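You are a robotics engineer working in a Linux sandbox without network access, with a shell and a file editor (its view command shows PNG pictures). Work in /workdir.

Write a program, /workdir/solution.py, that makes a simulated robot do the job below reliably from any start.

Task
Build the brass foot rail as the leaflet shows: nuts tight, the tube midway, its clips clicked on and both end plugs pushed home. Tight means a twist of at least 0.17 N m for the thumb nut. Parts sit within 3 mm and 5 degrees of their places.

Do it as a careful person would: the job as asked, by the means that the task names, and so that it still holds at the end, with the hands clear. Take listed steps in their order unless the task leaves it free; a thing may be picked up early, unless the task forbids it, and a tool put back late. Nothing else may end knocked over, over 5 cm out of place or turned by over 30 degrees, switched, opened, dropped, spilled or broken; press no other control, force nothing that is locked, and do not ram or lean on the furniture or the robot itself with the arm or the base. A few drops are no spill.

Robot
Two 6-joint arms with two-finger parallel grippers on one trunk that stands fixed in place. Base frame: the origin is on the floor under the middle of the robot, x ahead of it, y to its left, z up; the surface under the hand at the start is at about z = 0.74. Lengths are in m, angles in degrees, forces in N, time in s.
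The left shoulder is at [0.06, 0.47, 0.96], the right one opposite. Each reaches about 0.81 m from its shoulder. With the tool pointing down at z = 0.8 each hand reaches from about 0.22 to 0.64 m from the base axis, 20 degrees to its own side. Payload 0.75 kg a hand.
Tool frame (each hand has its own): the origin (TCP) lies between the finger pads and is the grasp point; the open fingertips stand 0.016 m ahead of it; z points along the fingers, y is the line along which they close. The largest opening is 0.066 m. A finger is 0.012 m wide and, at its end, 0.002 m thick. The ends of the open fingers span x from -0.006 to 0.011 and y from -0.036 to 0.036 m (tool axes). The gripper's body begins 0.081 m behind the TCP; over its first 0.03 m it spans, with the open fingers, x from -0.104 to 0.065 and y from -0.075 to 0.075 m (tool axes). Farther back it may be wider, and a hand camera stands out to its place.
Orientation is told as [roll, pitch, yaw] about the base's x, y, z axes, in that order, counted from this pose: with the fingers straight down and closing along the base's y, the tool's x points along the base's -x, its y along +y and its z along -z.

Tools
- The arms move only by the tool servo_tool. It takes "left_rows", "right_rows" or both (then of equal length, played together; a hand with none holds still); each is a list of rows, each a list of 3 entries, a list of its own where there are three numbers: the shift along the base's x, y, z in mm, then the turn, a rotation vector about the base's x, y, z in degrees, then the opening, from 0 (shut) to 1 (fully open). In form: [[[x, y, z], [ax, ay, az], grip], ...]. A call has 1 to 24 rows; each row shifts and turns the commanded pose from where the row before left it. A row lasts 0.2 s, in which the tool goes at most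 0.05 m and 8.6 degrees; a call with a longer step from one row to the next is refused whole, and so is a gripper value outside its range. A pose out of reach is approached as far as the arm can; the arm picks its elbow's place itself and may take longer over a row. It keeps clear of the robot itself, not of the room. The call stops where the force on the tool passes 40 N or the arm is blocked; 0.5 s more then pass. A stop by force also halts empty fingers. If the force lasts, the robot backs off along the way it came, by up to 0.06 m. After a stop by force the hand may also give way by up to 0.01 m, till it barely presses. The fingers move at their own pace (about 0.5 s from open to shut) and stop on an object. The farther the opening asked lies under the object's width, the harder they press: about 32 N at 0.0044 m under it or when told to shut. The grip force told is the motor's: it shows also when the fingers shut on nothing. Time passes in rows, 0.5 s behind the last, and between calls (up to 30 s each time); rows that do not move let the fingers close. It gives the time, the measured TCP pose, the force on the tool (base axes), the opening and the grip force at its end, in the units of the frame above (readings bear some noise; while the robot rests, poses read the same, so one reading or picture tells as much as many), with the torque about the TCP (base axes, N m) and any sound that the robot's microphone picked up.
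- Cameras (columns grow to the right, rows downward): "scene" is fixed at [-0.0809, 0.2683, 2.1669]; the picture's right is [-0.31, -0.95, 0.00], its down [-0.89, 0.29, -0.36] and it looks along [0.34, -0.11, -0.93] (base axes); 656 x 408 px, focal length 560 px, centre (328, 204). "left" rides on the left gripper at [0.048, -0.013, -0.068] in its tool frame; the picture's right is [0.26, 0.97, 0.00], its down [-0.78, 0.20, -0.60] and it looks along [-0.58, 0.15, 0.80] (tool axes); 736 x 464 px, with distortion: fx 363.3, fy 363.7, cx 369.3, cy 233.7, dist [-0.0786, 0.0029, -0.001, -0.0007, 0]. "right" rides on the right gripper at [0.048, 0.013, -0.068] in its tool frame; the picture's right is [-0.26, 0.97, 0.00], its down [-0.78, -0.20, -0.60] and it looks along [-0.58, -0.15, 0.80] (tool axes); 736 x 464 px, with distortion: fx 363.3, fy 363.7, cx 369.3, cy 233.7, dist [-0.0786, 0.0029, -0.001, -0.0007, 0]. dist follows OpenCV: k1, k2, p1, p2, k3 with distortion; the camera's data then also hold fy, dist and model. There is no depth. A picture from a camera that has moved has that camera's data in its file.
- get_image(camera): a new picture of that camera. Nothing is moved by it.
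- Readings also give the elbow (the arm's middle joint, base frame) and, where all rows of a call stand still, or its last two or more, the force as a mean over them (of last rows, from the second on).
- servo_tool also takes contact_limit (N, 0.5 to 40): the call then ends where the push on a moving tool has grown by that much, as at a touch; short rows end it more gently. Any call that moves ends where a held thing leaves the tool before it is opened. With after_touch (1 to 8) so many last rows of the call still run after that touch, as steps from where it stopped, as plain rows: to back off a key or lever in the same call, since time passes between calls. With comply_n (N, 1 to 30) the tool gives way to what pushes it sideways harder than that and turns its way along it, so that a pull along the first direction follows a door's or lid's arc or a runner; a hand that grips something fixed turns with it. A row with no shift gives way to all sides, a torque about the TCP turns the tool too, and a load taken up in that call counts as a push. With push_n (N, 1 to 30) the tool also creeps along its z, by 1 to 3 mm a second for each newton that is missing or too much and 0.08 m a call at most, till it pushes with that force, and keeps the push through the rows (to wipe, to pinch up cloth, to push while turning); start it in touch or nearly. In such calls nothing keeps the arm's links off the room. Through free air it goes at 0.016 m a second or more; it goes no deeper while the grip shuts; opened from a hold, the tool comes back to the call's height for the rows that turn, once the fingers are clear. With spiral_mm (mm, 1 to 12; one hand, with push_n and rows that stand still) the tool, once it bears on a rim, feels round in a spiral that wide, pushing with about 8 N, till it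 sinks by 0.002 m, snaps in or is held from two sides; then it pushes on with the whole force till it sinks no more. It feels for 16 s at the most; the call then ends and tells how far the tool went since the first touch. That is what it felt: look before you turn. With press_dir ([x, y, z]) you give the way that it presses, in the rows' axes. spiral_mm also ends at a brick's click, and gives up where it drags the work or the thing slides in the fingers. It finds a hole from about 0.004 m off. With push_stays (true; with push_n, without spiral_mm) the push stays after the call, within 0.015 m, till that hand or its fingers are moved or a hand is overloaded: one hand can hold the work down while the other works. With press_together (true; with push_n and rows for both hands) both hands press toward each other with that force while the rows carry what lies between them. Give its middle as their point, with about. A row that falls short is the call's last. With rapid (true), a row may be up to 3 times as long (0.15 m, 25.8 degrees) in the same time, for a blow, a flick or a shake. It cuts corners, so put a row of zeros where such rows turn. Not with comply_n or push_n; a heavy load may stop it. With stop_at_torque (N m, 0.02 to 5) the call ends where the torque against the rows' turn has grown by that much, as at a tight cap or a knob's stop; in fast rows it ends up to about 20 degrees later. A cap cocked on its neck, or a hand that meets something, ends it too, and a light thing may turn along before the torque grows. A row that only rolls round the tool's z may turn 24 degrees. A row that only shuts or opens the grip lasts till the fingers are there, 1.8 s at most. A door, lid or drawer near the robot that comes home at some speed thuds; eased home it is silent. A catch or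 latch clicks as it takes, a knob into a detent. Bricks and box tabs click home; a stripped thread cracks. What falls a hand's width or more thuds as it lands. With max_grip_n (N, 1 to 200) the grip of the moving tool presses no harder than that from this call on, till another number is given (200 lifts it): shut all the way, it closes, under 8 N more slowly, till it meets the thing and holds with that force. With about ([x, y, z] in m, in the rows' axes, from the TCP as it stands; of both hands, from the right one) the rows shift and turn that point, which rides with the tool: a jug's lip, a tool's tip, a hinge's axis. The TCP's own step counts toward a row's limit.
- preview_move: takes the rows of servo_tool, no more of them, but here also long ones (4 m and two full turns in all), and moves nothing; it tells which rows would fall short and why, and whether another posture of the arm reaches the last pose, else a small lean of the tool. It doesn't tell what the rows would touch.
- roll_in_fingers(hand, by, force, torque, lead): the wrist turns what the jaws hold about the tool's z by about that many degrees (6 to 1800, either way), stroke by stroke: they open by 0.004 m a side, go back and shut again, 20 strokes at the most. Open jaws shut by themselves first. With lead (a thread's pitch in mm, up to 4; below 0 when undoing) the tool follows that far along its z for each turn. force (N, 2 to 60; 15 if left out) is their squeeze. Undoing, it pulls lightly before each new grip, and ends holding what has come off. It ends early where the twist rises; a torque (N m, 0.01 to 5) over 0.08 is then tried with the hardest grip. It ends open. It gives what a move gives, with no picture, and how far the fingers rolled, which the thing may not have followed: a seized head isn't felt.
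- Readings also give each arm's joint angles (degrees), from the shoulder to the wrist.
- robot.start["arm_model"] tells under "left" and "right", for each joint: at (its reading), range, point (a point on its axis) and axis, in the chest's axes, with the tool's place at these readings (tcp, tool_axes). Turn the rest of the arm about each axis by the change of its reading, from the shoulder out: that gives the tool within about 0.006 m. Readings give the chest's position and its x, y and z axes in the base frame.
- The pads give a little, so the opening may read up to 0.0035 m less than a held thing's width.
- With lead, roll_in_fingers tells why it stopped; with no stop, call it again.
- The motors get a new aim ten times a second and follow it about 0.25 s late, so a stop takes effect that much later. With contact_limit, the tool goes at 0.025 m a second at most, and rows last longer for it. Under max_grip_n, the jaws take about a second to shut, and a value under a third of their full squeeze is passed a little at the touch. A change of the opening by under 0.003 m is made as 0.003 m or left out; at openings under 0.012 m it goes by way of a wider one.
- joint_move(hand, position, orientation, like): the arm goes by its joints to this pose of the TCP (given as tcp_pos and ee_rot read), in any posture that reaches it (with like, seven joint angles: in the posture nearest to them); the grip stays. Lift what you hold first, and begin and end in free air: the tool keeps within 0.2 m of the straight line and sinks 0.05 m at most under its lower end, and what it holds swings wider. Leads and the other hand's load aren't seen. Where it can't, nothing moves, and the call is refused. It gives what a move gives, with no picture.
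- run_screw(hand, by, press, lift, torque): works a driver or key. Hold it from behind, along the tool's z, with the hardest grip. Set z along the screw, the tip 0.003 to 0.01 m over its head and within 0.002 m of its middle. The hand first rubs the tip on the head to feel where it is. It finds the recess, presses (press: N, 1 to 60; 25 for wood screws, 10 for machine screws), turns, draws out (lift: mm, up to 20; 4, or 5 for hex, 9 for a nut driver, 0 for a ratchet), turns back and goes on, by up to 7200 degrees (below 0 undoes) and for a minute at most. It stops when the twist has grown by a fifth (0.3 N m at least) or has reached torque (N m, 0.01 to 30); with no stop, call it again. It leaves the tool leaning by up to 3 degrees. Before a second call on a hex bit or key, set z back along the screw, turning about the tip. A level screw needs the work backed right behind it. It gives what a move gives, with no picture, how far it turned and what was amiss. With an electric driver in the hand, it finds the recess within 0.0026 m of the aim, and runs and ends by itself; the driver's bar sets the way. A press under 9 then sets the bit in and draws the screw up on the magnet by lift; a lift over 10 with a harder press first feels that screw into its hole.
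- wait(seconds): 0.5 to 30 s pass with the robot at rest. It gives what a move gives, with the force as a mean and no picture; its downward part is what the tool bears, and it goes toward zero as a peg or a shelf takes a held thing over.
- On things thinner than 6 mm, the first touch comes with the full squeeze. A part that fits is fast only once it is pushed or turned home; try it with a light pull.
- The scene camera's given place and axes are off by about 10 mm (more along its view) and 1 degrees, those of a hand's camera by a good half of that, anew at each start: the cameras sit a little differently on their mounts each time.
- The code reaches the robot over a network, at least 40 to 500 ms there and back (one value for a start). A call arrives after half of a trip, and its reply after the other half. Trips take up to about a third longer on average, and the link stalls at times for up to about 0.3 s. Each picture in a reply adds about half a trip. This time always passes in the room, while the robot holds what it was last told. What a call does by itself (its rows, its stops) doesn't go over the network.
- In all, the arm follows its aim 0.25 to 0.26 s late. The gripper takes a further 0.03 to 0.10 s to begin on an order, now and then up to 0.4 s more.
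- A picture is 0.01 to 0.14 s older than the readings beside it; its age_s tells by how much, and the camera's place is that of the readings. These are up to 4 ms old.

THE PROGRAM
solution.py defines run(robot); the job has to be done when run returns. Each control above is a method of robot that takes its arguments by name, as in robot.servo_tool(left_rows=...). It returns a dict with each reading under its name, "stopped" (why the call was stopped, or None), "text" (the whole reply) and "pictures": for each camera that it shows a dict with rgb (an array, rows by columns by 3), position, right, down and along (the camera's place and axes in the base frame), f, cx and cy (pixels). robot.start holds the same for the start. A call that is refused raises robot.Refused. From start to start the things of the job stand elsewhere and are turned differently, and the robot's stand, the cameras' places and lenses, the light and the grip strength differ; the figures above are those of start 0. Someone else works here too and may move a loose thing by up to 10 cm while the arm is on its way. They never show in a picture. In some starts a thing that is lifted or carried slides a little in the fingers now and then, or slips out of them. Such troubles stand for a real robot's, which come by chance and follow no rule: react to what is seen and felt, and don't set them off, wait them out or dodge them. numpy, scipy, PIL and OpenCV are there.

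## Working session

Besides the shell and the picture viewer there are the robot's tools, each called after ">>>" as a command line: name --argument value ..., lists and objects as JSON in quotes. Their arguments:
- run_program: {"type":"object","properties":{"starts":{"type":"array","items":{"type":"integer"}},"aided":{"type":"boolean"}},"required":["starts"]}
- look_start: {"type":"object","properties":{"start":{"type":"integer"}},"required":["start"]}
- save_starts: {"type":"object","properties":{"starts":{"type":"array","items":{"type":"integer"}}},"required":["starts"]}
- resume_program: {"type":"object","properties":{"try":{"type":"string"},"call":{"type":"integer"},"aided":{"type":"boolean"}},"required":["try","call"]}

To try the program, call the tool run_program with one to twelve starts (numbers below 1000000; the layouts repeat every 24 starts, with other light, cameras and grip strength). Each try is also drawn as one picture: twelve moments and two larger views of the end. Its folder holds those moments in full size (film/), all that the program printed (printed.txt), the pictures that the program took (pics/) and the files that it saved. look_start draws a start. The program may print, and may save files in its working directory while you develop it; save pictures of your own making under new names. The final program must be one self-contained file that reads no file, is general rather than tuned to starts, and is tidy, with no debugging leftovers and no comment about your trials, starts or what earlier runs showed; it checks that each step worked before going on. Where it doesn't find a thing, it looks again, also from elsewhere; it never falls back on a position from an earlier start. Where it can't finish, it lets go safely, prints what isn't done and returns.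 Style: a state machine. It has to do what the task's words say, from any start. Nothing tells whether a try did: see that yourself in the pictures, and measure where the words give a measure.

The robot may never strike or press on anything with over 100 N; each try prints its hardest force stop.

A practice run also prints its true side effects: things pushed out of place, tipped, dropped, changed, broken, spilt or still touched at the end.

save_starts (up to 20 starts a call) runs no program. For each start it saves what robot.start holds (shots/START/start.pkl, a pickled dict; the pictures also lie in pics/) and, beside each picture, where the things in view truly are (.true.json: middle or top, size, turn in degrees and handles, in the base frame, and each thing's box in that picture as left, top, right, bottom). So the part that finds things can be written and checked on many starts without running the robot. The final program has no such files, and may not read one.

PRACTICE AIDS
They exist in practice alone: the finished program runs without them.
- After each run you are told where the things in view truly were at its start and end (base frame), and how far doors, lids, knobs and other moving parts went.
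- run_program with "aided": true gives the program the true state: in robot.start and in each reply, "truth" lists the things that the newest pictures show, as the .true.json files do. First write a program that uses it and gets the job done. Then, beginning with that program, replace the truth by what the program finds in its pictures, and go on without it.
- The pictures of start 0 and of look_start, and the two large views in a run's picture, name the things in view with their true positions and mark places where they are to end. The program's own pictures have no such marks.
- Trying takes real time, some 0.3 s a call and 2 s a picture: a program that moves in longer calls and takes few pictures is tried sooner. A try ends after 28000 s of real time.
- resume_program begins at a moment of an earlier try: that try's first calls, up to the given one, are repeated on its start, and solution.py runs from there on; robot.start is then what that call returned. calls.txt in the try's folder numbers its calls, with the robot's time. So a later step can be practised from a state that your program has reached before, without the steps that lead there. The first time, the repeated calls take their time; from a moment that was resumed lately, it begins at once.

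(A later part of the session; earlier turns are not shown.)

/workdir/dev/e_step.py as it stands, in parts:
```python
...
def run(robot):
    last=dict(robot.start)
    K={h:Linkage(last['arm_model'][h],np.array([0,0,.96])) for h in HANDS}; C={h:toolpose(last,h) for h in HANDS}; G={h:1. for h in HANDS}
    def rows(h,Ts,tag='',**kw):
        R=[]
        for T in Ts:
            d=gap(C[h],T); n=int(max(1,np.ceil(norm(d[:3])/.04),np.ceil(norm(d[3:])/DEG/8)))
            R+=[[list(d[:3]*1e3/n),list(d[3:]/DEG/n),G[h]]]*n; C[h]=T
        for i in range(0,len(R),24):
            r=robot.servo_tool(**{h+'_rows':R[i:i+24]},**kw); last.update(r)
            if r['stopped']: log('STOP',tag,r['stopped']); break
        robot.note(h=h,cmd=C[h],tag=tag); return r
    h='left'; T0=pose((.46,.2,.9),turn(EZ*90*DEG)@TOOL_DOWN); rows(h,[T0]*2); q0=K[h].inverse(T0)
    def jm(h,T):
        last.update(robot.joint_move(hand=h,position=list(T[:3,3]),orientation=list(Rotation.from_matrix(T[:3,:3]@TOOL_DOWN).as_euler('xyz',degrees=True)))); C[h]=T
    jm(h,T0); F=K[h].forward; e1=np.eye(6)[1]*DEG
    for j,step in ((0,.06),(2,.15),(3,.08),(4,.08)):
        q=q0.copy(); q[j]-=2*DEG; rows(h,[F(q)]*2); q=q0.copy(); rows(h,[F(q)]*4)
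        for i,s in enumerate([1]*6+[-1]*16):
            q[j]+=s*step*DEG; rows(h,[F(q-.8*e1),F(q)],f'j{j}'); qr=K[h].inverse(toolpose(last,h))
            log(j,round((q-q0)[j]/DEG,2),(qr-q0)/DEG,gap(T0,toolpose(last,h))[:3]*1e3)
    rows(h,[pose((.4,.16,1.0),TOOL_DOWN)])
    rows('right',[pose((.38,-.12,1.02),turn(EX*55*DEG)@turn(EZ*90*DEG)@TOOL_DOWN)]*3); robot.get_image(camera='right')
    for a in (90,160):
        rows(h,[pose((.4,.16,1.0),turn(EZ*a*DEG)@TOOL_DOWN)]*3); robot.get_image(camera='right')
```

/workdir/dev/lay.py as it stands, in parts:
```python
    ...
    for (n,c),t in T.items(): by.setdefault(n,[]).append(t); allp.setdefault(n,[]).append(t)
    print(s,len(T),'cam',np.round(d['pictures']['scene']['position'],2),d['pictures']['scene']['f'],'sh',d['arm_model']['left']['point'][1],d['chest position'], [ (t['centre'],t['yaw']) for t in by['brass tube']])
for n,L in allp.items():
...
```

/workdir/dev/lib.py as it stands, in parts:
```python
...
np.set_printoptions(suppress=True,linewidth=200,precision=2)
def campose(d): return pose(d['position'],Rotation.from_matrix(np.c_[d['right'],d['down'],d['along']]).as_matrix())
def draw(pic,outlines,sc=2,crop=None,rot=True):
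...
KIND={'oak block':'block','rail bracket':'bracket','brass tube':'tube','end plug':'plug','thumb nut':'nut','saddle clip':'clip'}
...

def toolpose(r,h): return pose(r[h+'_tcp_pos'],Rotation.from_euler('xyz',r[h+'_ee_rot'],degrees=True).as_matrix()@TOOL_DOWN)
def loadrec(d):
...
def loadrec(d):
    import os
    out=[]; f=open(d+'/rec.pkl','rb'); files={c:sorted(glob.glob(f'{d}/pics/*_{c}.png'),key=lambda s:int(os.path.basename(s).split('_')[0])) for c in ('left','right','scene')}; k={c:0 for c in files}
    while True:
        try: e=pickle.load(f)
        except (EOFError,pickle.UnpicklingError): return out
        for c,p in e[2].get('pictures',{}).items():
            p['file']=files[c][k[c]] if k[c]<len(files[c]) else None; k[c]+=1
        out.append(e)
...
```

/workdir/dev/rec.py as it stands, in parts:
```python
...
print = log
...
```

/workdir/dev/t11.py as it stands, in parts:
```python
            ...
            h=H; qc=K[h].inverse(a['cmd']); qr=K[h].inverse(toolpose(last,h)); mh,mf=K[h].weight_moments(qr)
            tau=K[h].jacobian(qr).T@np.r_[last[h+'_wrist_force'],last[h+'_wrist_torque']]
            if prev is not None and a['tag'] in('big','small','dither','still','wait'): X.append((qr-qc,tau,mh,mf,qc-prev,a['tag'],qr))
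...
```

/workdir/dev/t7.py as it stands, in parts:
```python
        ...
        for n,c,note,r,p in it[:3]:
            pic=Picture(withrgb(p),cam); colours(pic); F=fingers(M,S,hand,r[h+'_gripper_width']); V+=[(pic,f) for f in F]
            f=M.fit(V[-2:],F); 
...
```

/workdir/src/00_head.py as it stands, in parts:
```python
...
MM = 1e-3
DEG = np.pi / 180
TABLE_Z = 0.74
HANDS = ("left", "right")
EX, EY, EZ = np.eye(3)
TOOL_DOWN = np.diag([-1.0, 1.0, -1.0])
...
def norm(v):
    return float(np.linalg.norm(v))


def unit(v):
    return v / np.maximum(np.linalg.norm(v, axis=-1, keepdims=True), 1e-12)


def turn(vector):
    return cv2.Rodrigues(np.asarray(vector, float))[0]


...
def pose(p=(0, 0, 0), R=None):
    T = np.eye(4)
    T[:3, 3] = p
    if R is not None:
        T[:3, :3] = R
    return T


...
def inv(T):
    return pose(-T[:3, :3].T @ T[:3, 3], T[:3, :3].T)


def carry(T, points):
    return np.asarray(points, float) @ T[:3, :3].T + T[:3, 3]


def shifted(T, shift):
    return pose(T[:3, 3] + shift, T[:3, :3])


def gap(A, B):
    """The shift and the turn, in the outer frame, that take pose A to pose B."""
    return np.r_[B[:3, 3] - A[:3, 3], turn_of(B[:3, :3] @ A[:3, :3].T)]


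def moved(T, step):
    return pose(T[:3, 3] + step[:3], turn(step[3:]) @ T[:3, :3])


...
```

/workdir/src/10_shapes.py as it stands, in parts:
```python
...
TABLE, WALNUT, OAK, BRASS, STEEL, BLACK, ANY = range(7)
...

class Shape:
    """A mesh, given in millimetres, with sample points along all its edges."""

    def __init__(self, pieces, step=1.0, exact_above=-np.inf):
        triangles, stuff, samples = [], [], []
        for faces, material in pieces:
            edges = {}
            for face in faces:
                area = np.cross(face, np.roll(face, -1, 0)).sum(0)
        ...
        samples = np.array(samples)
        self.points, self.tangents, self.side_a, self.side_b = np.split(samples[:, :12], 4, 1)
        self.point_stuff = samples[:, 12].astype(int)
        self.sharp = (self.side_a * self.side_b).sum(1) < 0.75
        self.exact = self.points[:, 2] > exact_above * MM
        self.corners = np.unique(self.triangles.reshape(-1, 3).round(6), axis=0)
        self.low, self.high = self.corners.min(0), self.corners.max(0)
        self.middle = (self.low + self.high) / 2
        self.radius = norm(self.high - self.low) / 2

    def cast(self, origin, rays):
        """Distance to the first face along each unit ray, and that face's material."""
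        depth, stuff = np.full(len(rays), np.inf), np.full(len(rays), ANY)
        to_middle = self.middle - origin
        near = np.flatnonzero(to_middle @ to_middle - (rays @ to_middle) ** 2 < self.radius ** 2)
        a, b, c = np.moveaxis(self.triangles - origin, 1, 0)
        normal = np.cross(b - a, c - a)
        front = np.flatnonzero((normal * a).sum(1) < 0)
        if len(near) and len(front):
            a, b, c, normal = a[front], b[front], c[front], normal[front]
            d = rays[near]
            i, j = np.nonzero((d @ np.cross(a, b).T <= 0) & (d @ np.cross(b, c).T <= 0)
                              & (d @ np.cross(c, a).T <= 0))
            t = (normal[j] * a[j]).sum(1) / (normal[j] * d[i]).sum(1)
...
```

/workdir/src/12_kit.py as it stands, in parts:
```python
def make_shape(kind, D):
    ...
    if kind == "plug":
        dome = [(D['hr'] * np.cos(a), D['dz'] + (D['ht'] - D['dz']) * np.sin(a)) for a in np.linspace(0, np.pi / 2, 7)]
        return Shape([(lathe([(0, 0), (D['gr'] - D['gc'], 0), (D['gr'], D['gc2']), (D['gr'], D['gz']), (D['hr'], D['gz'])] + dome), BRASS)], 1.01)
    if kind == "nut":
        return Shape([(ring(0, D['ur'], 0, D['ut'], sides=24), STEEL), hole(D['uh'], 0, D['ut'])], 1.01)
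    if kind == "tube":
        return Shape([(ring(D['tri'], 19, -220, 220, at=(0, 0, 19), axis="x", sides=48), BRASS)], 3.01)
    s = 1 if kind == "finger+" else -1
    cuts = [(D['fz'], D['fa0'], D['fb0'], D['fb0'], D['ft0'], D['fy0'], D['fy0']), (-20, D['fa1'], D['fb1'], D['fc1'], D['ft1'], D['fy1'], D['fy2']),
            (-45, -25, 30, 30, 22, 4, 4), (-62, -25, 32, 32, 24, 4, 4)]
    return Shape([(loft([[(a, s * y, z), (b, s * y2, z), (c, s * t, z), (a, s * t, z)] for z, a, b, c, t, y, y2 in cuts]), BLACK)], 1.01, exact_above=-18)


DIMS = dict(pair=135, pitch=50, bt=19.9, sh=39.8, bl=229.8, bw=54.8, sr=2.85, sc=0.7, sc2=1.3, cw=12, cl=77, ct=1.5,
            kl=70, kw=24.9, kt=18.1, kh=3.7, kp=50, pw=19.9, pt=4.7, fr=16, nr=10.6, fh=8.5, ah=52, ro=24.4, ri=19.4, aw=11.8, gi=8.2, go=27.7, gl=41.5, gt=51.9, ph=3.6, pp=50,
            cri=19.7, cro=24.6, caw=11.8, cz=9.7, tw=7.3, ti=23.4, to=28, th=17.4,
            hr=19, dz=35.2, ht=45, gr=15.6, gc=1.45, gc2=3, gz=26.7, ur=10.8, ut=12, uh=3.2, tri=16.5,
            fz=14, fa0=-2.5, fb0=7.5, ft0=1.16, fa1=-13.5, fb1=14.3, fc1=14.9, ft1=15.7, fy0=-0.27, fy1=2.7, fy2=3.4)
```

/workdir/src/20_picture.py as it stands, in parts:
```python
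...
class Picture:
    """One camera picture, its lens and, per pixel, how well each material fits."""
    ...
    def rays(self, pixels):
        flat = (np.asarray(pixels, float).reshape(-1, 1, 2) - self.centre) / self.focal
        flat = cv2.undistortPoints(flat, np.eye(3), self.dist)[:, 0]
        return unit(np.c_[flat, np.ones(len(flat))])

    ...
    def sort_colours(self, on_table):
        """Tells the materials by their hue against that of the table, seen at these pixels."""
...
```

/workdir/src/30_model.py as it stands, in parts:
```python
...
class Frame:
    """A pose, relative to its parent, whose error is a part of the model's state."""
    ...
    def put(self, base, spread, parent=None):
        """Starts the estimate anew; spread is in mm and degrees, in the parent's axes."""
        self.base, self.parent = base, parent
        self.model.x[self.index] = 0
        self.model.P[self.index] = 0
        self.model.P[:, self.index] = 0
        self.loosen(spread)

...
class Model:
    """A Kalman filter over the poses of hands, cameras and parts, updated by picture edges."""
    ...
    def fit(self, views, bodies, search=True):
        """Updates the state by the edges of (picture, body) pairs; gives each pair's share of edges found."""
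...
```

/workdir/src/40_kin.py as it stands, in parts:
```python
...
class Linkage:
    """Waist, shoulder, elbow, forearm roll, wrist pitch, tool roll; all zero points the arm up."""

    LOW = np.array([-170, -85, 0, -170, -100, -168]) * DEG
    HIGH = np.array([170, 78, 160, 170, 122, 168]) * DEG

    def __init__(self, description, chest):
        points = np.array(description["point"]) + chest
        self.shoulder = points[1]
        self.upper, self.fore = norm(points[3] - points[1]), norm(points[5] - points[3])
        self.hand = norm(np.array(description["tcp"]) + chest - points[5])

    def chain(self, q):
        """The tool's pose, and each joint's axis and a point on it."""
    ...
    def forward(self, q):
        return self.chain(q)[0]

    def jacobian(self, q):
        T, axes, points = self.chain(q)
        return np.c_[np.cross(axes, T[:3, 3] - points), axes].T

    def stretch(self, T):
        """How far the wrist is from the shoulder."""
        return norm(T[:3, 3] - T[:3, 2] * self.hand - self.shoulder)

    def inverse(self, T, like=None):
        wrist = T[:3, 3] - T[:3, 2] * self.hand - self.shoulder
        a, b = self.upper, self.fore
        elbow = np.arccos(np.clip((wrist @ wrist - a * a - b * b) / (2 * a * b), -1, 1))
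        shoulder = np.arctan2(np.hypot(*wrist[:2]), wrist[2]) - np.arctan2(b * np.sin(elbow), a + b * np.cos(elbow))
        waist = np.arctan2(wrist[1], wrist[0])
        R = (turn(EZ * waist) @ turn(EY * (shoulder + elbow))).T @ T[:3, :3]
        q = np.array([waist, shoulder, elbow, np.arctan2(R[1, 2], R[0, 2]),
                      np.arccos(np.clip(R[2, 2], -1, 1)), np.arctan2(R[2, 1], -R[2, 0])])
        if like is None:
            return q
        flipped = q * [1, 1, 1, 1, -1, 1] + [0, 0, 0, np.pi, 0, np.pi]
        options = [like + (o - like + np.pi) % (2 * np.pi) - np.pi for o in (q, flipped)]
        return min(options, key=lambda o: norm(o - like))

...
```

```bash
cd /workdir; cat runs/009_start9/log.txt | cut -c1-100 ; python3 - <<'EOF'
import cv2,glob,numpy as np
f=sorted(glob.glob('/workdir/runs/009_start9/pics/*_right.png'))[1:]
cv2.imwrite('/workdir/v/a.png',np.hstack([cv2.rotate(cv2.imread(x),cv2.ROTATE_180)[:,100:640] for x in f]))
EOF
```

```text
0 0.06 [-0.16  0.52  0.47  0.2  -0.02 -0.12] [-2.8  1.1 -6.7]
0 0.12 [-0.18  0.52  0.46  0.05 -0.33  0.  ] [-2.2 -0.1 -6.6]
0 0.18 [-0.15  0.58  0.38  0.17 -0.13 -0.11] [-2.2  0.6 -6.8]
0 0.24 [-0.11  0.55  0.46  0.02 -0.15 -0.02] [-2.5  0.7 -6.9]
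0 0.3 [ 0.06  0.62  0.32  0.08  0.19 -0.08] [-2.1  2.3 -6.8]
0 0.36 [ 0.11  0.64  0.34  0.05  0.01 -0.11] [-1.5  2.3 -7.1]
0 0.3 [ 0.16  0.6   0.52 -0.12 -0.23  0.1 ] [-1.6  2.2 -7.6]
0 0.24 [ 0.17  0.59  0.54 -0.12 -0.24  0.1 ] [-1.6  2.3 -7.6]
0 0.18 [ 0.14  0.62  0.55  0.14 -0.11 -0.01] [-1.7  3.1 -7.9]
0 0.12 [ 0.16  0.65  0.5   0.03 -0.29  0.05] [-1.1  2.5 -7.9]
0 0.06 [ 0.16  0.62  0.55  0.05 -0.17  0.04] [-1.6  2.9 -7.9]
0 0.0 [ 0.14  0.64  0.47  0.02 -0.25  0.03] [-1.2  2.3 -7.7]
0 -0.06 [0.15 0.64 0.49 0.02 0.09 0.04] [-2.2  3.1 -7.8]
0 -0.12 [ 0.14  0.62  0.53  0.02 -0.29  0.03] [-1.3  2.4 -7.8]
0 -0.18 [ 0.08  0.66  0.6   0.03 -0.4   0.07] [-1.6  2.  -8.5]
0 -0.24 [-0.04  0.6   0.75  0.03 -0.48  0.05] [-2.5  1.4 -8.7]
0 -0.3 [-0.09  0.61  0.73  0.02 -0.48 -0.  ] [-2.7  1.  -8.7]
0 -0.36 [-0.17  0.61  0.7   0.11 -0.4  -0.01] [-3.   0.8 -8.6]
0 -0.42 [-0.41  0.61  0.73  0.08 -0.2  -0.14] [-4.9 -0.5 -8.7]
0 -0.48 [-0.4   0.58  0.77 -0.07 -0.19 -0.08] [-5.3 -0.7 -8.7]
0 -0.54 [-0.4   0.61  0.71 -0.12 -0.07  0.04] [-5.5 -0.8 -8.6]
0 -0.6 [-0.51  0.63  0.71 -0.07  0.19 -0.2 ] [-6.7 -0.9 -8.7]
2 0.15 [-0.45  0.66  0.24 -0.01  0.19 -0.15] [-4.3 -1.7 -6.7]
2 0.3 [-0.43  0.67  0.79  0.08 -0.32 -0.17] [-5.  -0.7 -9.5]
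2 0.45 [-0.46  0.68  0.83  0.11 -0.24 -0.2 ] [-5.5 -0.5 -9.8]
2 0.6 [-0.48  0.67  1.03  0.07 -0.2  -0.31] [ -6.6  -0.1 -10.7]
2 0.75 [-0.38  0.59  1.42  0.01 -0.43 -0.2 ] [ -7.2   1.1 -11.9]
2 0.9 [-0.32  0.64  1.36  0.13 -0.22 -0.18] [ -7.1   2.1 -12. ]
2 0.75 [-0.35  0.63  1.4   0.16 -0.48 -0.12] [ -6.6   1.6 -12.2]
2 0.6 [-0.35  0.68  1.37  0.04  0.03 -0.18] [ -8.2   2.2 -12.4]
2 0.45 [-0.33  0.63  0.94  0.02  0.01 -0.15] [-6.2  0.9 -9.9]
2 0.3 [-0.33  0.66  0.89 -0.04  0.11 -0.13] [-6.4  0.8 -9.9]
2 0.15 [-0.34  0.63  0.79 -0.04 -0.12 -0.13] [-5.3  0.  -9.2]
2 0.0 [-0.33  0.64  0.81 -0.01 -0.37 -0.14] [-4.6 -0.3 -9.4]
2 -0.15 [-0.3   0.68  0.67  0.02 -0.13 -0.21] [-4.5  0.1 -9. ]
2 -0.3 [-0.35  0.69  0.59  0.1  -0.   -0.29] [-4.6  0.  -8.7]
2 -0.45 [-0.31  0.7   0.54  0.04  0.12 -0.23] [-4.7  0.2 -8.5]
2 -0.6 [-0.31  0.67  0.26  0.05  0.07 -0.23] [-3.3 -0.7 -6.9]
2 -0.75 [-0.3   0.73  0.14  0.23 -0.12 -0.17] [-1.9 -0.8 -6.8]
2 -0.9 [-0.28  0.68  0.11  0.2  -0.18 -0.14] [-1.5 -1.  -6.3]
2 -1.05 [-0.29  0.69 -0.08  0.2   0.   -0.16] [-1.3 -1.3 -5.4]
2 -1.2 [-0.31  0.67 -0.09  0.14 -0.24 -0.16] [-0.7 -2.1 -5.2]
2 -1.35 [-0.29  0.66 -0.17  0.12 -0.29 -0.13] [-0.2 -2.4 -4.7]
2 -1.5 [-0.28  0.69 -0.53  0.12  0.03 -0.12] [ 0.4 -2.7 -3.2]
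3 0.08 [-0.3   0.63  0.44  0.23 -0.32 -0.17] [-2.5 -0.4 -7.5]
3 0.16 [-0.29  0.62  0.48  0.29 -0.43 -0.18] [-2.2 -0.3 -7.6]
3 0.24 [-0.27  0.69  0.38  0.32 -0.27 -0.18] [-2.2  0.  -7.7]
3 0.32 [-0.29  0.68  0.46  0.46 -0.   -0.14] [-3.1  1.  -8. ]
3 0.4 [-0.3   0.75  0.45  0.55 -0.   -0.18] [-3.   1.2 -8.5]
3 0.48 [-0.29  0.66  0.6   0.61 -0.15 -0.19] [-3.   1.5 -8.5]
3 0.4 [-0.29  0.72  0.53  0.69 -0.08 -0.22] [-2.8  1.7 -8.6]
3 0.32 [-0.29  0.74  0.48  0.55 -0.03 -0.17] [-3.   1.3 -8.6]
3 0.24 [-0.27  0.68  0.56  0.43 -0.24 -0.11] [-2.8  0.9 -8.5]
3 0.16 [-0.28  0.69  0.77  0.37 -0.38 -0.21] [-3.5  1.  -9.6]
3 0.08 [-0.29  0.66  0.82  0.4  -0.26 -0.22] [-4.   1.4 -9.6]
3 0.0 [-0.28  0.64  0.87  0.34 -0.57 -0.2 ] [-3.4  0.8 -9.7]
3 -0.08 [-0.32  0.62  0.93  0.28 -0.16 -0.22] [-5.1  1.3 -9.8]
3 -0.16 [-0.3   0.65  0.9   0.23 -0.44 -0.18] [-4.2  0.7 -9.9]
3 -0.24 [-0.32  0.62  0.79  0.22 -0.3  -0.2 ] [-4.2  0.5 -9.1]
3 -0.32 [-0.3   0.67  0.62 -0.07  0.23 -0.19] [-5.5  0.4 -8.7]
3 -0.4 [-0.27  0.68  0.6  -0.13 -0.04 -0.13] [-4.6 -0.1 -8.7]
3 -0.48 [-0.31  0.6   0.68 -0.19  0.05 -0.15] [-5.4 -0.2 -8.4]
3 -0.56 [-0.3   0.69  0.56 -0.31 -0.11 -0.21] [-4.7 -1.1 -8.5]
3 -0.64 [-0.33  0.69  0.58 -0.33 -0.27 -0.22] [-4.5 -1.6 -8.6]
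3 -0.72 [-0.3   0.59  0.72 -0.48 -0.29 -0.15] [-5.1 -1.5 -8.5]
3 -0.8 [-0.31  0.66  0.66 -0.6  -0.13 -0.21] [-5.6 -1.7 -8.8]
4 0.08 [-0.33  0.71  0.56  0.28 -0.24 -0.52] [-3.4  0.1 -8.7]
4 0.16 [-0.31  0.62  0.77  0.31 -0.22 -0.51] [-4.1  0.9 -9. ]
4 0.24 [-0.31  0.64  0.73  0.25 -0.13 -0.5 ] [-4.4  0.8 -9. ]
4 0.32 [-0.33  0.7   0.72  0.19 -0.09 -0.5 ] [-4.7  0.6 -9.4]
4 0.4 [-0.36  0.59  0.93  0.39  0.06 -0.59] [-5.7  1.8 -9.5]
4 0.48 [-0.34  0.63  0.86  0.24  0.12 -0.63] [-5.8  1.4 -9.5]
4 0.4 [-0.41  0.63  0.83  0.26  0.3  -0.7 ] [-6.4  1.3 -9.3]
4 0.32 [-0.39  0.63  0.67  0.24 -0.05 -0.68] [-4.7  0.2 -8.6]
4 0.24 [-0.38  0.6   0.75  0.3   0.18 -0.68] [-5.5  1.1 -8.7]
4 0.16 [-0.48  0.61  0.63  0.36 -0.15 -0.7 ] [-4.4 -0.4 -8.2]
4 0.08 [-0.5   0.62  0.67  0.27  0.1  -0.7 ] [-5.6 -0.2 -8.5]
4 0.0 [-0.56  0.59  0.7   0.42 -0.28 -0.8 ] [-4.6 -0.9 -8.4]
4 -0.08 [-0.54  0.6   0.73  0.3  -0.16 -0.74] [-5.2 -0.7 -8.6]
4 -0.16 [-0.54  0.63  0.73  0.39 -0.49 -0.77] [-4.1 -1.1 -8.9]
4 -0.24 [-0.53  0.63  0.74  0.33 -0.42 -0.74] [-4.4 -1.  -8.9]
4 -0.32 [-0.55  0.67  0.67  0.34 -0.74 -0.77] [-3.3 -2.  -8.9]
4 -0.4 [-0.55  0.63  0.69  0.31 -0.51 -0.76] [-4.1 -1.6 -8.7]
4 -0.48 [-0.55  0.6   0.79  0.34 -0.81 -0.77] [-3.6 -1.8 -9. ]
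4 -0.56 [-0.56  0.61  0.87  0.4  -0.97 -0.8 ] [-3.4 -1.8 -9.4]
4 -0.64 [-0.56  0.63  0.83  0.31 -1.01 -0.77] [-3.3 -2.2 -9.4]
4 -0.72 [-0.55  0.58  0.91  0.25 -0.96 -0.74] [-3.8 -2.  -9.4]
4 -0.8 [-0.56  0.62  0.84  0.38 -1.1  -0.79] [-3.  -2.2 -9.4]
```

View /workdir/v/a.png

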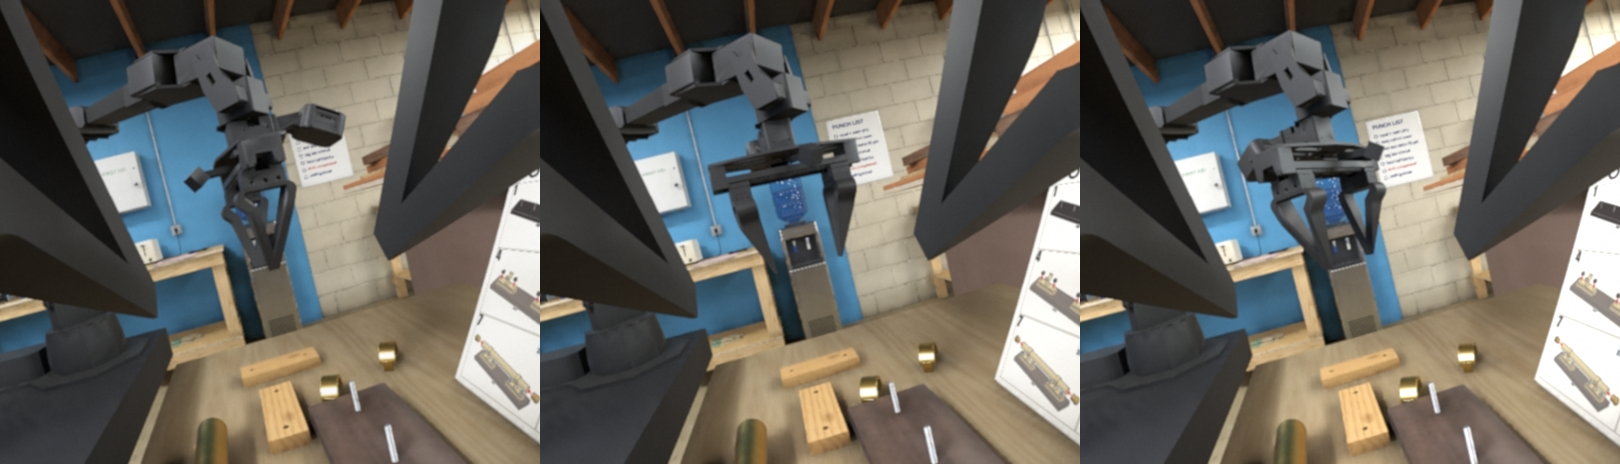

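```bash
cd /workdir
python3 - <<'EOF'
s=open('/workdir/src/12_kit.py').read()
s=s.replace("fz=14, fa0=-2.5, fb0=7.5, ft0=1.16, fa1=-13.5, fb1=14.3, fc1=14.9,","fz=15.2, fa0=-1.05, fb0=8.95, ft0=1.16, fa1=-12.4, fb1=15.4, fc1=16.0,")
s=s.replace("(-20, D['fa1']","(-18.8, D['fa1']").replace("exact_above=-18","exact_above=-17")
open('/workdir/src/12_kit.py','w').write(s)
EOF
cat > src/45_arm.py <<'EOF'

class Arm(Frame):
    """One arm: its readings, its command, and the estimate of where its tool truly is.

    The state holds a small free error of the tool's pose, the six joints' zero errors,
    the shift and lean of the arm's foot, and the flex of shoulder and elbow.
    """

    FREE = np.repeat([0.4 * MM, 0.08 * DEG], 3)
    SPREAD = np.r_[FREE, np.array([1.2, 0.7, 0.7, 3, 3, 4]) * DEG, np.array([7, 5, 3]) * MM, np.full(4, 0.45 * DEG)]
    FRICTION = np.array([0.22, 0.8, 0.42, 0.17, 0.15, 0.3]) * DEG
    STIFFNESS = np.array([43.0, 265, 227, 10.4, 37, 10.4])
    OPENING = 0.066

    def __init__(self, model, name, start):
        super().__init__(model, len(self.SPREAD))
        model.P[self.index, self.index] = self.SPREAD ** 2
        self.name, self.side = name, 1 if name == "left" else -1
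        self.linkage = Linkage(start["arm_model"][name], np.array([0, 0, start["chest position"][2]]))
        read = self.pose_in(start)
        self.q = self.command = self.linkage.inverse(read)
        self.trim, self.grip, self.adrift, self.held = np.zeros(6), 1.0, True, None
        self.mount = inv(read) @ camera_pose(start["pictures"][name])
        self.camera = Frame(model)
        self.camera.put(self.mount, [3.5, 3.5, 3.5, 0.4, 0.4, 0.4], self)
        self.fingers = [Frame(model, 0, SHAPES[kind]) for kind in ("finger+", "finger-")]
        self.take(start)

    def pose_in(self, reply):
        R = Rotation.from_euler("xyz", reply[self.name + "_ee_rot"], degrees=True).as_matrix()
        return pose(reply[self.name + "_tcp_pos"], R @ TOOL_DOWN)

    def take(self, reply):
        self.width = reply[self.name + "_gripper_width"]
        self.force = np.array(reply[self.name + "_wrist_force"])
        self.torque = np.array(reply[self.name + "_wrist_torque"])
        for finger, side in zip(self.fingers, (1, -1)):
            finger.parent, finger.base = self, pose(EY * side * self.width / 2)
        self.stands_at(self.pose_in(reply))

    def stands_at(self, read):
        """Takes a new reading; the farther the arm went, the less its free error is known."""
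        q = self.linkage.inverse(read)
        keep = 0.9 * np.exp(-norm((q - self.q) * [1, 1, 1, 1, 1, 0.4]) / 0.5)
        model, i = self.model, self.index[:6]
        model.x[i] *= keep
        model.P[i] *= keep
        model.P[:, i] *= keep
        model.P[i, i] += (1 - keep ** 2) * self.FREE ** 2
        self.q, self.known = q, (None, None)
        J = self.linkage.jacobian(q + model.x[self.index[6:12]])
        lean = [np.r_[np.cross(e, read[:3, 3] - self.linkage.shoulder), e] for e in (EX, EY)]
        self.basis = np.c_[np.eye(6), J, np.eye(6, 3), np.transpose(lean), J[:, 1:3] * self.flex(q)]

    def flex(self, q):
        return (self.linkage.weight_moments(q)[1:3] - [0.47, 0.28]) / 0.4

    def true_at(self, q):
        x = self.model.x[self.index]
        T = self.linkage.forward(q + x[6:12] + np.r_[0, self.flex(q) * x[17:], 0, 0, 0])
        foot = pose(self.linkage.shoulder + x[12:15], turn(np.r_[x[15:17], 0])) @ pose(-self.linkage.shoulder)
        return moved(foot @ T, x[:6])

    @property
    def local(self):
        state = self.model.x[self.index].tobytes()
        if state != self.known[0]:
            self.known = state, self.true_at(self.q)
        return self.known[1]

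    def joints_for(self, T):
        """The joint readings at which the tool truly has pose T."""
        x = self.model.x[self.index]
        foot = pose(self.linkage.shoulder + x[12:15], turn(np.r_[x[15:17], 0])) @ pose(-self.linkage.shoulder)
        q = self.linkage.inverse(inv(foot) @ moved(T, -x[:6]))
        return q - x[6:12] - np.r_[0, self.flex(q) * x[17:], 0, 0, 0]

    def command_for(self, q, way=0, push=None):
        """The command that brings the soft joints to q, arriving the given way, and pushes with a force."""
        moments = self.linkage.weight_moments(q)
        sag = (moments * [0, 2.0, 0, 7, 7, 0] + [0, 0, 0.8, 0, -0.15, 0]) * DEG
        command = q - sag - self.trim + self.FRICTION * way
        if push is not None:
            command = command + self.linkage.jacobian(q)[:3].T @ push / self.STIFFNESS
        return command

    def way_to(self, q, since=None):
        return np.clip((q - (self.q if since is None else since)) / (0.08 * DEG), -1, 1)


def camera_pose(data):
    return pose(data["position"], Rotation.from_matrix(np.c_[data["right"], data["down"], data["along"]]).as_matrix())


def between(A, B, share):
    return moved(A, gap(A, B) * share)

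EOF
python3 - <<'EOF'
s=open('/workdir/src/40_kin.py').read()
i=s.index("    def inverse("); 
s=s[:i]+'''    def inverse(self, T):
        wrist = T[:3, 3] - T[:3, 2] * self.hand - self.shoulder
        a, b = self.upper, self.fore
        elbow = np.arccos(np.clip((wrist @ wrist - a * a - b * b) / (2 * a * b), -1, 1))
        shoulder = np.arctan2(np.hypot(*wrist[:2]), wrist[2]) - np.arctan2(b * np.sin(elbow), a + b * np.cos(elbow))
        waist = np.arctan2(wrist[1], wrist[0])
        R = (turn(EZ * waist) @ turn(EY * (shoulder + elbow))).T @ T[:3, :3]
        return np.array([waist, shoulder, elbow, np.arctan2(R[1, 2], R[0, 2]),
                         np.arccos(np.clip(R[2, 2], -1, 1)), np.arctan2(R[2, 1], -R[2, 0])])

    def weight_moments(self, q):
        """For each joint, the lever by which the hand's weight turns it."""
        T, axes, points = self.chain(q)
        lever = T[:3, 3] - 0.11 * T[:3, 2] - points
        return axes[:, 1] * lever[:, 0] - axes[:, 0] * lever[:, 1]

'''
open('/workdir/src/40_kin.py','w').write(s)
EOF
python3 - <<'EOF'
exec(open('/workdir/dev/lib.py').read())
import json
for s in range(24):
    st=pickle.load(open(f'/workdir/shots/{s}/start.pkl','rb')); TR={}
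    for c in ('scene','left','right'):
        for t in json.load(open(f'/workdir/shots/{s}/pics/000_{c}.true.json'))['things']: TR[tuple(t['centre'])]=t
    T=list(TR.values()); tube=[t for t in T if t['name']=='brass tube'][0]['centre']; L=[t for t in T if t['name']=='leaflet'][0]
    d={k:[] for k in ('block','clip','bracket','plug','nut')}
    for t in T:
        k=KIND.get(t['name'])
        if k in d: d[k].append(round(min(np.hypot(t['centre'][0]-.06,t['centre'][1]-y) for y in(.47,-.47)),2).item())
    print(s,tube[:2],'leaf',np.round(np.array(L['centre'][:2])-tube[:2]-[.18,0],3),L['yaw'],' '.join(f'{k}{v}' for k,v in d.items()))
print(st['arm_model']['left']['range'],st['arm_model']['left']['at'],st['left_joint angles'],Linkage(st['arm_model']['left'],np.array([0,0,.96])).inverse(toolpose(st,'left'))/DEG)
EOF
```

```text
Traceback (most recent call last):
  File "<stdin>", line 7, in <module>
IndexError: list index out of range
```

```bash
cd /workdir; cat > dev/truths.py <<'EOF'
import json
def things(s):
    TR={}
    for c in ('scene','left','right'):
        for t in json.load(open(f'/workdir/shots/{s}/pics/000_{c}.true.json'))['things']: TR[tuple(t['centre'])]=t
    return list(TR.values())
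EOF
python3 - <<'EOF'
exec(open('/workdir/dev/lib.py').read());exec(open('/workdir/dev/truths.py').read())
for s in range(24):
    st=pickle.load(open(f'/workdir/shots/{s}/start.pkl','rb'))
    T=things(s); tube=([t for t in T if t['name']=='brass tube']+[{'centre':[0,0]}])[0]['centre']; L=([t for t in T if t['name']=='leaflet']+[{'centre':[0,0],'yaw':0}])[0]
    d={k:[] for k in ('block','clip','bracket','plug','nut')}
    for t in T:
        k=KIND.get(t['name'])
        if k in d: d[k].append(int(100*min(np.hypot(t['centre'][0]-.06,t['centre'][1]-y) for y in(.47,-.47))))
    print(s,tube[:2],'leaf',L['centre'][:2],L['yaw'],' '.join(f'{k}{v}' for k,v in d.items()))
print(st['arm_model']['left']['range'],st['arm_model']['left']['at'],st['left_joint angles'],Linkage(st['arm_model']['left'],np.array([0,0,.96])).inverse(toolpose(st,'left'))/DEG)
EOF
```

```text
0 [0.33, 0.07] leaf [0, 0] 0 block[30, 44] clip[58, 49] bracket[32, 60] plug[49, 49] nut[37, 66, 53, 45]
1 [0.33, -0.13] leaf [0, 0] 0 block[33, 65] clip[43, 40] bracket[32, 57] plug[63, 52] nut[39, 58, 36, 55]
2 [0.33, 0.07] leaf [0.779, 0.119] -97.0 block[26, 45] clip[44, 61] bracket[45, 34] plug[67, 40] nut[34, 50, 61, 56]
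3 [0.33, 0.07] leaf [0, 0] 0 block[38, 62] clip[41, 48] bracket[30, 52] plug[50, 37] nut[32, 55, 61, 46]
4 [0.38, 0.02] leaf [0, 0] 0 block[30, 46] clip[57, 49] bracket[30, 44] plug[55, 55] nut[71, 68, 42, 44]
5 [0.33, 0.07] leaf [0, 0] 0 block[25, 41] clip[58, 60] bracket[43, 38] plug[61, 31] nut[31, 49, 58, 55]
6 [0.38, 0.02] leaf [0, 0] 0 block[37, 38] clip[49, 54] bracket[30, 50] plug[61, 40] nut[57, 41, 50, 68]
7 [0.38, -0.08] leaf [0, 0] 0 block[32, 47] clip[67, 68] bracket[30, 42] plug[58, 51] nut[42, 57, 53, 30]
8 [0.33, 0.07] leaf [0, 0] 0 block[60, 33] clip[47, 41] bracket[27, 52] plug[64, 48] nut[40, 39, 41, 38]
9 [0.28, 0.02] leaf [0.689, 0.015] -94.0 block[33, 36] clip[43, 51] bracket[58, 30] plug[47, 25] nut[48, 49, 53, 48]
10 [0.43, -0.03] leaf [0, 0] 0 block[36, 47] clip[65, 63] bracket[59, 34] plug[67, 57] nut[56, 51, 51, 59]
11 [0.33, 0.12] leaf [0.755, 0.162] -89.0 block[32, 58] clip[43, 37] bracket[39, 42] plug[68, 54] nut[31, 47, 47, 66]
12 [0.33, -0.13] leaf [0.743, -0.05] -90.0 block[37, 45] clip[70, 55] bracket[24, 38] plug[55, 55] nut[40, 47, 50, 34]
13 [0.38, 0.07] leaf [0.772, 0.154] -96.0 block[34, 54] clip[29, 42] bracket[38, 41] plug[65, 49] nut[48, 56, 66, 49]
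14 [0.33, 0.07] leaf [0, 0] 0 block[31, 39] clip[57, 61] bracket[33, 41] plug[52, 58] nut[30, 28, 60, 57]
15 [0.38, 0.07] leaf [0, 0] 0 block[30, 40] clip[43, 42] bracket[29, 41] plug[60, 55] nut[66, 58, 49, 58]
16 [0.33, 0.07] leaf [0.748, 0.122] -88.0 block[32, 53] clip[46, 41] bracket[34, 42] plug[55, 59] nut[44, 56, 46, 58]
17 [0.33, 0.07] leaf [0, 0] 0 block[27, 50] clip[46, 37] bracket[35, 47] plug[72, 51] nut[49, 39, 60, 60]
18 [0.33, -0.13] leaf [0, 0] 0 block[37, 70] clip[52, 37] bracket[24, 60] plug[48, 33] nut[48, 67, 61, 53]
19 [0.43, -0.03] leaf [0, 0] 0 block[34, 58] clip[54, 44] bracket[35, 48] plug[73, 52] nut[61, 57, 46, 63]
20 [0.33, 0.07] leaf [0.728, 0.183] -88.0 block[34, 29] clip[43, 43] bracket[25, 53] plug[67, 47] nut[50, 59, 49, 66]
21 [0.33, 0.07] leaf [0.76, 0.118] -95.0 block[28, 49] clip[46, 48] bracket[29, 50] plug[67, 61] nut[70, 54, 54, 45]
22 [0.33, 0.07] leaf [0.787, 0.093] -86.0 block[31, 38] clip[43, 51] bracket[44, 58] plug[68, 53] nut[38, 27, 34, 55]
23 [0.33, 0.07] leaf [0.749, 0.056] -85.0 block[29, 63] clip[45, 36] bracket[34, 50] plug[57, 46] nut[27, 41, 50, 69]
[[-175.0, 175.0], [-104.0, 70.0], [0.0, 0.0], [2.0, 178.0], [-175.0, 175.0], [-105.0, 126.0], [-175.0, 175.0]] [49.96, 5.87, 0.0, 82.4, 0.07, 93.02, 49.72] [50.0, 5.9, 0.0, 82.4, 0.1, 93.0, 49.7] [-49.98  17.06  71.21  -0.03  92.93 -49.77]
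```

```bash
cd /workdir; python3 - <<'EOF'
s=open('/workdir/src/10_shapes.py').read()
s=s.replace("""        self.radius = norm(self.high - self.low) / 2
""","""        self.radius = norm(self.high - self.low) / 2
        self.solids = [solid_round(np.vstack(faces) * MM) for faces, material in pieces if material != ANY]
        self.hull = thin_out(np.r_[self.corners, self.points], 5 * MM)

    def distance(self, points):
        \"\"\"How far points in the shape's frame are from the boxes and cylinders round its pieces.\"\"\"
        least = np.full(len(points), np.inf)
        for middle, half, axis in self.solids:
            out = np.abs(points - middle) - half
            if axis is not None:
                across = [i for i in range(3) if i != axis]
                out = np.c_[out[:, axis], np.hypot(*(points - middle)[:, across].T) - half[across[0]]]
            least = np.minimum(least, np.sqrt((np.maximum(out, 0) ** 2).sum(1)) + np.minimum(out.max(1), 0))
        return least
""")
s=s.replace("class Shape:","""def thin_out(points, cell):
    return points[np.unique(points // cell, axis=0, return_index=True)[1]]


def solid_round(corners):
    \"\"\"Middle and half size of the box round some corners, and its axis if a cylinder holds them too.\"\"\"
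    middle, half = (corners.max(0) + corners.min(0)) / 2, np.ptp(corners, axis=0) / 2
    for axis in (2, 0):
        if np.hypot(*np.delete(corners - middle, axis, 1).T).max() < 1.02 * np.delete(half, axis).min():
            return middle, half, axis
    return middle, half, None


class Shape:""")
open('/workdir/src/10_shapes.py','w').write(s)
s=open('/workdir/src/12_kit.py').read()
s+='''
SHAPES = {kind: make_shape(kind, DIMS) for kind in ("board", "block", "bracket", "clip", "plug", "nut", "tube", "finger+", "finger-")}
'''
open('/workdir/src/12_kit.py','w').write(s)
EOF
cat > src/47_room.py <<'EOF'

# ---------------------------------------------------------------- room for the hands

def box_skin(x, y, z, spacing=12):
    grid = np.stack(np.meshgrid(*[np.linspace(a, b, int((b - a) / spacing) + 2) for a, b in (x, y, z)]), -1)
    inner = np.zeros(grid.shape[:3], bool)
    inner[1:-1, 1:-1, 1:-1] = True
    return grid[~inner] * MM


def finger_skin(side):
    """Points on a finger, as it lies when the hand is shut."""
    z, low, high, inner, outer = np.array([[15.2, -1.5, 9.5, -0.3, 1.5], [-18.8, -12.4, 16, 2.7, 15.7],
                                           [-45, -25, 30, 4, 22], [-81, -25, 32, 4, 26]]).T
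    points = []
    for level in np.r_[15.2:-20:-3.5, -24:-81:-8]:
        a, b, c, d = (np.interp(-level, -z, edge) for edge in (low, high, inner, outer))
        points += [(x, side * y, level) for x in np.linspace(a, b, 5) for y in (c, d)]
        points += [(x, side * (c + d) / 2, level) for x in (a, b)]
    return np.array(points) * MM


FINGER_SKIN = np.r_[finger_skin(1), finger_skin(-1)]
FINGER_SIDE = np.repeat([EY, -EY], len(FINGER_SKIN) // 2, 0)
BODY_SKIN = np.r_[box_skin((-30, 30), (-73, 73), (-105, -83)), box_skin((-32, 32), (-32, 32), (-225, -105), 20),
                  box_skin((-102, -32), (-25, 25), (-150, -106)), box_skin((30, 62), (-24, 24), (-92, -68))]
BODY_MARGIN = 7 * MM


class Room:
    """The table and the bodies on it, at their present estimates."""

    def __init__(self, bodies):
        self.bodies = [(body.shape, inv(body.T)) for body in bodies]

    def gap_to(self, points, table=True):
        """The least distance of some points from anything; distances over 3 cm are not told apart."""
        least = min(0.03, points[:, 2].min() - TABLE_Z) if table else 0.03
        middle = points.mean(0)
        size = np.sqrt(((points - middle) ** 2).sum(1).max())
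        for shape, back in self.bodies:
            if norm(carry(back, middle) - shape.middle) < size + shape.radius + least:
                local = carry(back, points)
                near = ((local > shape.low - 0.03) & (local < shape.high + 0.03)).all(1)
                if near.any():
                    least = min(least, shape.distance(local[near]).min())
        return least

    def finger_gap(self, T, width, table=True):
        return self.gap_to(carry(T, FINGER_SKIN + FINGER_SIDE * width / 2), table)

    def body_gap(self, T):
        return self.gap_to(carry(T, BODY_SKIN)) - BODY_MARGIN

    def arm_gap(self, arm, q, load):
        """The least gap of forearm, hand, open fingers and load at joint readings q."""
        T = arm.true_at(q)
        elbow, wrist = arm.linkage.chain(q)[2][2:4]
        least = min(self.body_gap(T), self.finger_gap(T, arm.width),
                    self.gap_to(np.linspace(elbow, wrist, 12) - EZ * 0.03) - 0.015)
        return least if load is None else min(least, self.gap_to(carry(T, load)))


def strain(arm, T):
    """How awkward a pose is for an arm: about 0 to 3, or infinite if it is out of reach."""
    linkage = arm.linkage
    if linkage.stretch(T) > 0.615:
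        return np.inf
    q = arm.joints_for(T)
    spare = np.minimum(q - linkage.LOW, linkage.HIGH - q) / DEG
    if spare.min() < 0 or q[4] < 12 * DEG:
        return np.inf
    return float((np.maximum(1 - spare / [20, 10, 25, 25, 12, 25], 0) ** 2).sum()
                 + max(1 - (q[4] / DEG - 12) / 20, 0) ** 2 + 0.3 * (q[3] / 2) ** 2 + 0.1 * (q[5] / 2) ** 2)

EOF
sed -i 's/LOW = np.array(\[-170, -85, 0, -170, -100, -168\])/LOW = np.array([-170, -85, 20, -150, -100, -168])/; s/HIGH = np.array(\[170, 78, 160, 170, 122, 168\])/HIGH = np.array([170, 79.5, 155, 150, 123, 168])/' src/40_kin.py
cat > src/50_rig.py <<'EOF'

# ---------------------------------------------------------------- moving and looking

class Trouble(Exception):
    """A step did not go as it should."""


class Part(Frame):
    def __init__(self, model, kind):
        super().__init__(model, 6, SHAPES[kind])
        self.kind, self.fitted = kind, False


class Rig:
    """The robot together with the estimate of its hands and of everything on the table."""

    def __init__(self, robot):
        self.robot, self.model = robot, Model()
        self.arms = [Arm(self.model, name, robot.start) for name in HANDS]
        self.left, self.right = self.arms
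        self.scene_camera = Frame(self.model)
        self.scene_camera.put(camera_pose(robot.start["pictures"]["scene"]), [8, 8, 10, 0.7, 0.7, 0.7])
        self.parts, self.obstacles = [], []

    def other(self, arm):
        return self.right if arm is self.left else self.left

    def room(self, *without):
        held = [arm.held for arm in self.arms]
        return Room([b for b in self.parts + self.obstacles if b not in without and b not in held])

    def take(self, reply):
        for arm in self.arms:
            arm.take(reply)
        self.reply = reply
        return reply

    def play(self, courses, speed=1.0, **options):
        """Sends each arm through its (joint command, grip) stations; gives the reason of a stop, if any."""
        rows = {arm: [] for arm in courses}
        for stations in zip(*courses.values()):
            goals = dict(zip(courses, stations))
            count = 1
            while True:
                steps = {}
                for arm, (q, _) in goals.items():
                    poses = [arm.linkage.forward(p) for p in np.linspace(arm.command, q, count + 1)]
                    steps[arm] = np.array([gap(a, b) for a, b in zip(poses, poses[1:])])
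                all_steps = np.vstack(list(steps.values()))
                excess = max(np.linalg.norm(all_steps[:, :3], axis=1).max() / (0.045 * speed),
                             np.linalg.norm(all_steps[:, 3:], axis=1).max() / (8.4 * DEG * min(1, 2 * speed)))
                if excess <= 1:
                    break
                count = max(count + 1, int(count * excess))
            for arm, (q, grip) in goals.items():
                rows[arm] += [[(s[:3] / MM).tolist(), (s[3:] / DEG).tolist(), float(grip)] for s in steps[arm]]
                arm.command, arm.grip = q, grip
        for first in range(0, len(next(iter(rows.values()))), 24):
            part = {arm.name + "_rows": rows[arm][first:first + 24] for arm in rows}
            stopped = self.take(self.robot.servo_tool(**part, **options))["stopped"]
            if stopped:
                for arm in courses:
                    self.lose_command(arm)
                return stopped
        return None

    def lose_command(self, arm):
        arm.trim = np.zeros(6)
        arm.command, arm.adrift = arm.command_for(arm.q), True

    def anchor(self, arm):
        """Sets the arm's command anew, in free air, so that it is known exactly."""
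        command = arm.command_for(arm.q)
        T = arm.linkage.forward(command)
        angles = Rotation.from_matrix(T[:3, :3] @ TOOL_DOWN).as_euler("xyz", degrees=True)
        try:
            self.take(self.robot.joint_move(hand=arm.name, position=T[:3, 3].tolist(), orientation=angles.tolist(),
                                            like=self.reply[arm.name + "_joint angles"]))
            arm.command, arm.adrift = command, False
        except self.robot.Refused:
            pass

    def line(self, arm, poses, grip=None, push=None, rest=0):
        """The stations that take the tool along straight lines through true poses."""
        grip = arm.grip if grip is None else grip
        stations, T, q = [], arm.T, arm.q
        for goal in poses:
            step = gap(T, goal)
            count = 1 + int(max(norm(step[:3]) / 0.03, norm(step[3:]) / (8 * DEG)))
            for i in range(count):
                q, before = arm.joints_for(moved(T, step * (i + 1) / count)), q
                stations.append((arm.command_for(q, arm.way_to(q, before), push), grip))
            T = goal
        return stations + stations[-1:] * rest

    def glide(self, arm, *poses, grip=None, push=None, rest=0, speed=0.5):
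        return self.play({arm: self.line(arm, poses, grip, push, rest)}, speed)

    def set_grip(self, arm, width, **options):
        self.play({arm: [(arm.command, min(1.0, width / arm.OPENING))] * 2}, **options)

    def settle(self, goals, slack=(0.7, 0.7, 1.5), point=(0, 0, 0), tries=6):
        """Corrects the commands till a point on each tool is truly where its goal pose puts it."""
        for _ in range(tries):
            courses, wishes = {}, {}
            for arm, T in goals.items():
                miss = np.abs(carry(T, point) - carry(arm.T, point))
                if (miss < np.array(slack) * MM).all() and norm(gap(arm.T, T)[3:]) < 0.7 * DEG:
                    continue
                q = arm.joints_for(T)
                needed = np.abs(q - arm.q) > np.array([0.04, 0.08, 0.07, 0.12, 0.12, 0.2]) * DEG
                command = np.where(needed, arm.command_for(q, np.sign(q - arm.q)), arm.command)
                detour = command - np.eye(6)[1] * np.sign(command[1] - arm.command_for(q)[1]) * 0.6 * DEG
                courses[arm] = [(detour, arm.grip), (command, arm.grip), (command, arm.grip)]
                wishes[arm] = q, needed
            if not courses:
                return True
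            if self.play(courses):
                return False
            for arm, (q, needed) in wishes.items():
                arm.trim += needed * np.clip(arm.q - q, -DEG, DEG) * [0.6, 0.6, 0.6, 0.4, 0.4, 0.5]
        return False

    def raised(self, arm, q, rise):
        """Joints of a pose that much higher, drawn in toward the shoulder where the reach needs it."""
        T = shifted(arm.true_at(q), EZ * rise)
        inward = unit((arm.linkage.shoulder - T[:3, 3]) * [1, 1, 0])
        while rise and arm.linkage.stretch(T) > 0.585:
            T = shifted(T, inward * 0.01)
        return arm.joints_for(T)

    def route(self, arm, goal, margin=0.012):
        """Joint waypoints that keep hand and load clear of everything on the way to a goal."""
        room = self.room()
        load = None if arm.held is None else carry(inv(arm.T) @ arm.held.T, arm.held.shape.hull)
        ends = [room.arm_gap(arm, q, load) for q in (arm.q, goal)]
        options = []
        for rise in (0, 0.03, 0.06, 0.1, 0.14, 0.19):
            way = [arm.q, self.raised(arm, arm.q, rise), self.raised(arm, goal, rise), goal]
            limits = [min(margin, ends[0] - MM), margin, min(margin, ends[1] - MM)]
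            if rise == 0:
                limits[1] = min(limits)
            spare = min(room.arm_gap(arm, q, load) - limit for a, b, limit in zip(way, way[1:], limits)
                        for q in np.linspace(a, b, 2 + int(np.abs(b - a) @ [30, 30, 20, 12, 12, 6])))
            if spare >= 0:
                return way[1:]
            options.append((spare, rise, way[1:]))
        return max(options, key=lambda option: option[:2])[2]

    def travel(self, goals, grip=None, rest=2):
        """Takes the arms through free air to true poses."""
        courses = {}
        for arm, T in goals.items():
            way = self.route(arm, arm.joints_for(T))
            before = [q for q in [arm.q] + way if norm(q - way[-1]) > 1e-3] or way
            commands = [arm.command_for(q) for q in way[:2] if norm(q - way[-1]) > 1e-3 and norm(q - arm.q) > 1e-3]
            last = arm.command_for(way[-1], 0.7 * arm.way_to(way[-1], before[-1]))
            courses[arm] = [(q, arm.grip if grip is None else grip) for q in commands + [last] * (1 + rest)]
        longest = max(map(len, courses.values()))
        courses = {arm: course + course[-1:] * (longest - len(course)) for arm, course in courses.items()}
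        stopped = self.play(courses, 0.7 if any(arm.held for arm in goals) else 1.0)
        for arm in goals:
            if arm.adrift and not stopped:
                self.anchor(arm)
        return stopped

    def picture(self, arm=None):
        """A new picture of a hand's camera, or of the scene camera."""
        name = "scene" if arm is None else arm.name
        data = self.robot.get_image(camera=name)["pictures"][name]
        if arm is not None:
            arm.stands_at(between(arm.linkage.forward(arm.q), camera_pose(data) @ inv(arm.mount), 0.6))
        picture = Picture(data, self.scene_camera if arm is None else arm.camera)
        grid = np.stack(np.meshgrid(np.arange(4, picture.width, 12), np.arange(4, picture.height, 12)), -1).reshape(-1, 2)
        T = picture.camera.T
        seen = cast(self.in_sight(arm), T[:3, 3], picture.rays(grid) @ T[:3, :3].T)[1]
        picture.sort_colours(grid[seen == TABLE])
        return picture

    def in_sight(self, arm):
        return self.parts + ([] if arm is None else arm.fingers)

    def measure(self, picture, bodies):
        """Refines the estimate by the bodies' edges in a picture; gives the share found of each."""
        return self.model.fit([(picture, body) for body in bodies], self.in_sight(picture.camera.parent))

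EOF
python3 - <<'EOF'
s=open('/workdir/src/50_rig.py').read()
s=s.replace("self.parts, self.obstacles = [], []","self.parts, self.obstacles, self.reply = [], [], robot.start")
open('/workdir/src/50_rig.py','w').write(s)
EOF
python3 -c "
import time;t=time.time()
exec(open('/workdir/dev/lib.py').read());print(time.time()-t,len(FINGER_SKIN),len(BODY_SKIN),{k:(len(s.hull),[a for _,_,a in s.solids]) for k,s in SHAPES.items()})"
```

```text
0.8340809345245361 456 610 {'board': (628, [None, 2, 2, 2, 2, None, None]), 'block': (168, [None]), 'bracket': (361, [None, 2, None, None, None, None, None]), 'clip': (224, [None, None, None]), 'plug': (269, [2]), 'nut': (57, [2]), 'tube': (2996, [0]), 'finger+': (153, [None]), 'finger-': (153, [None])}
```

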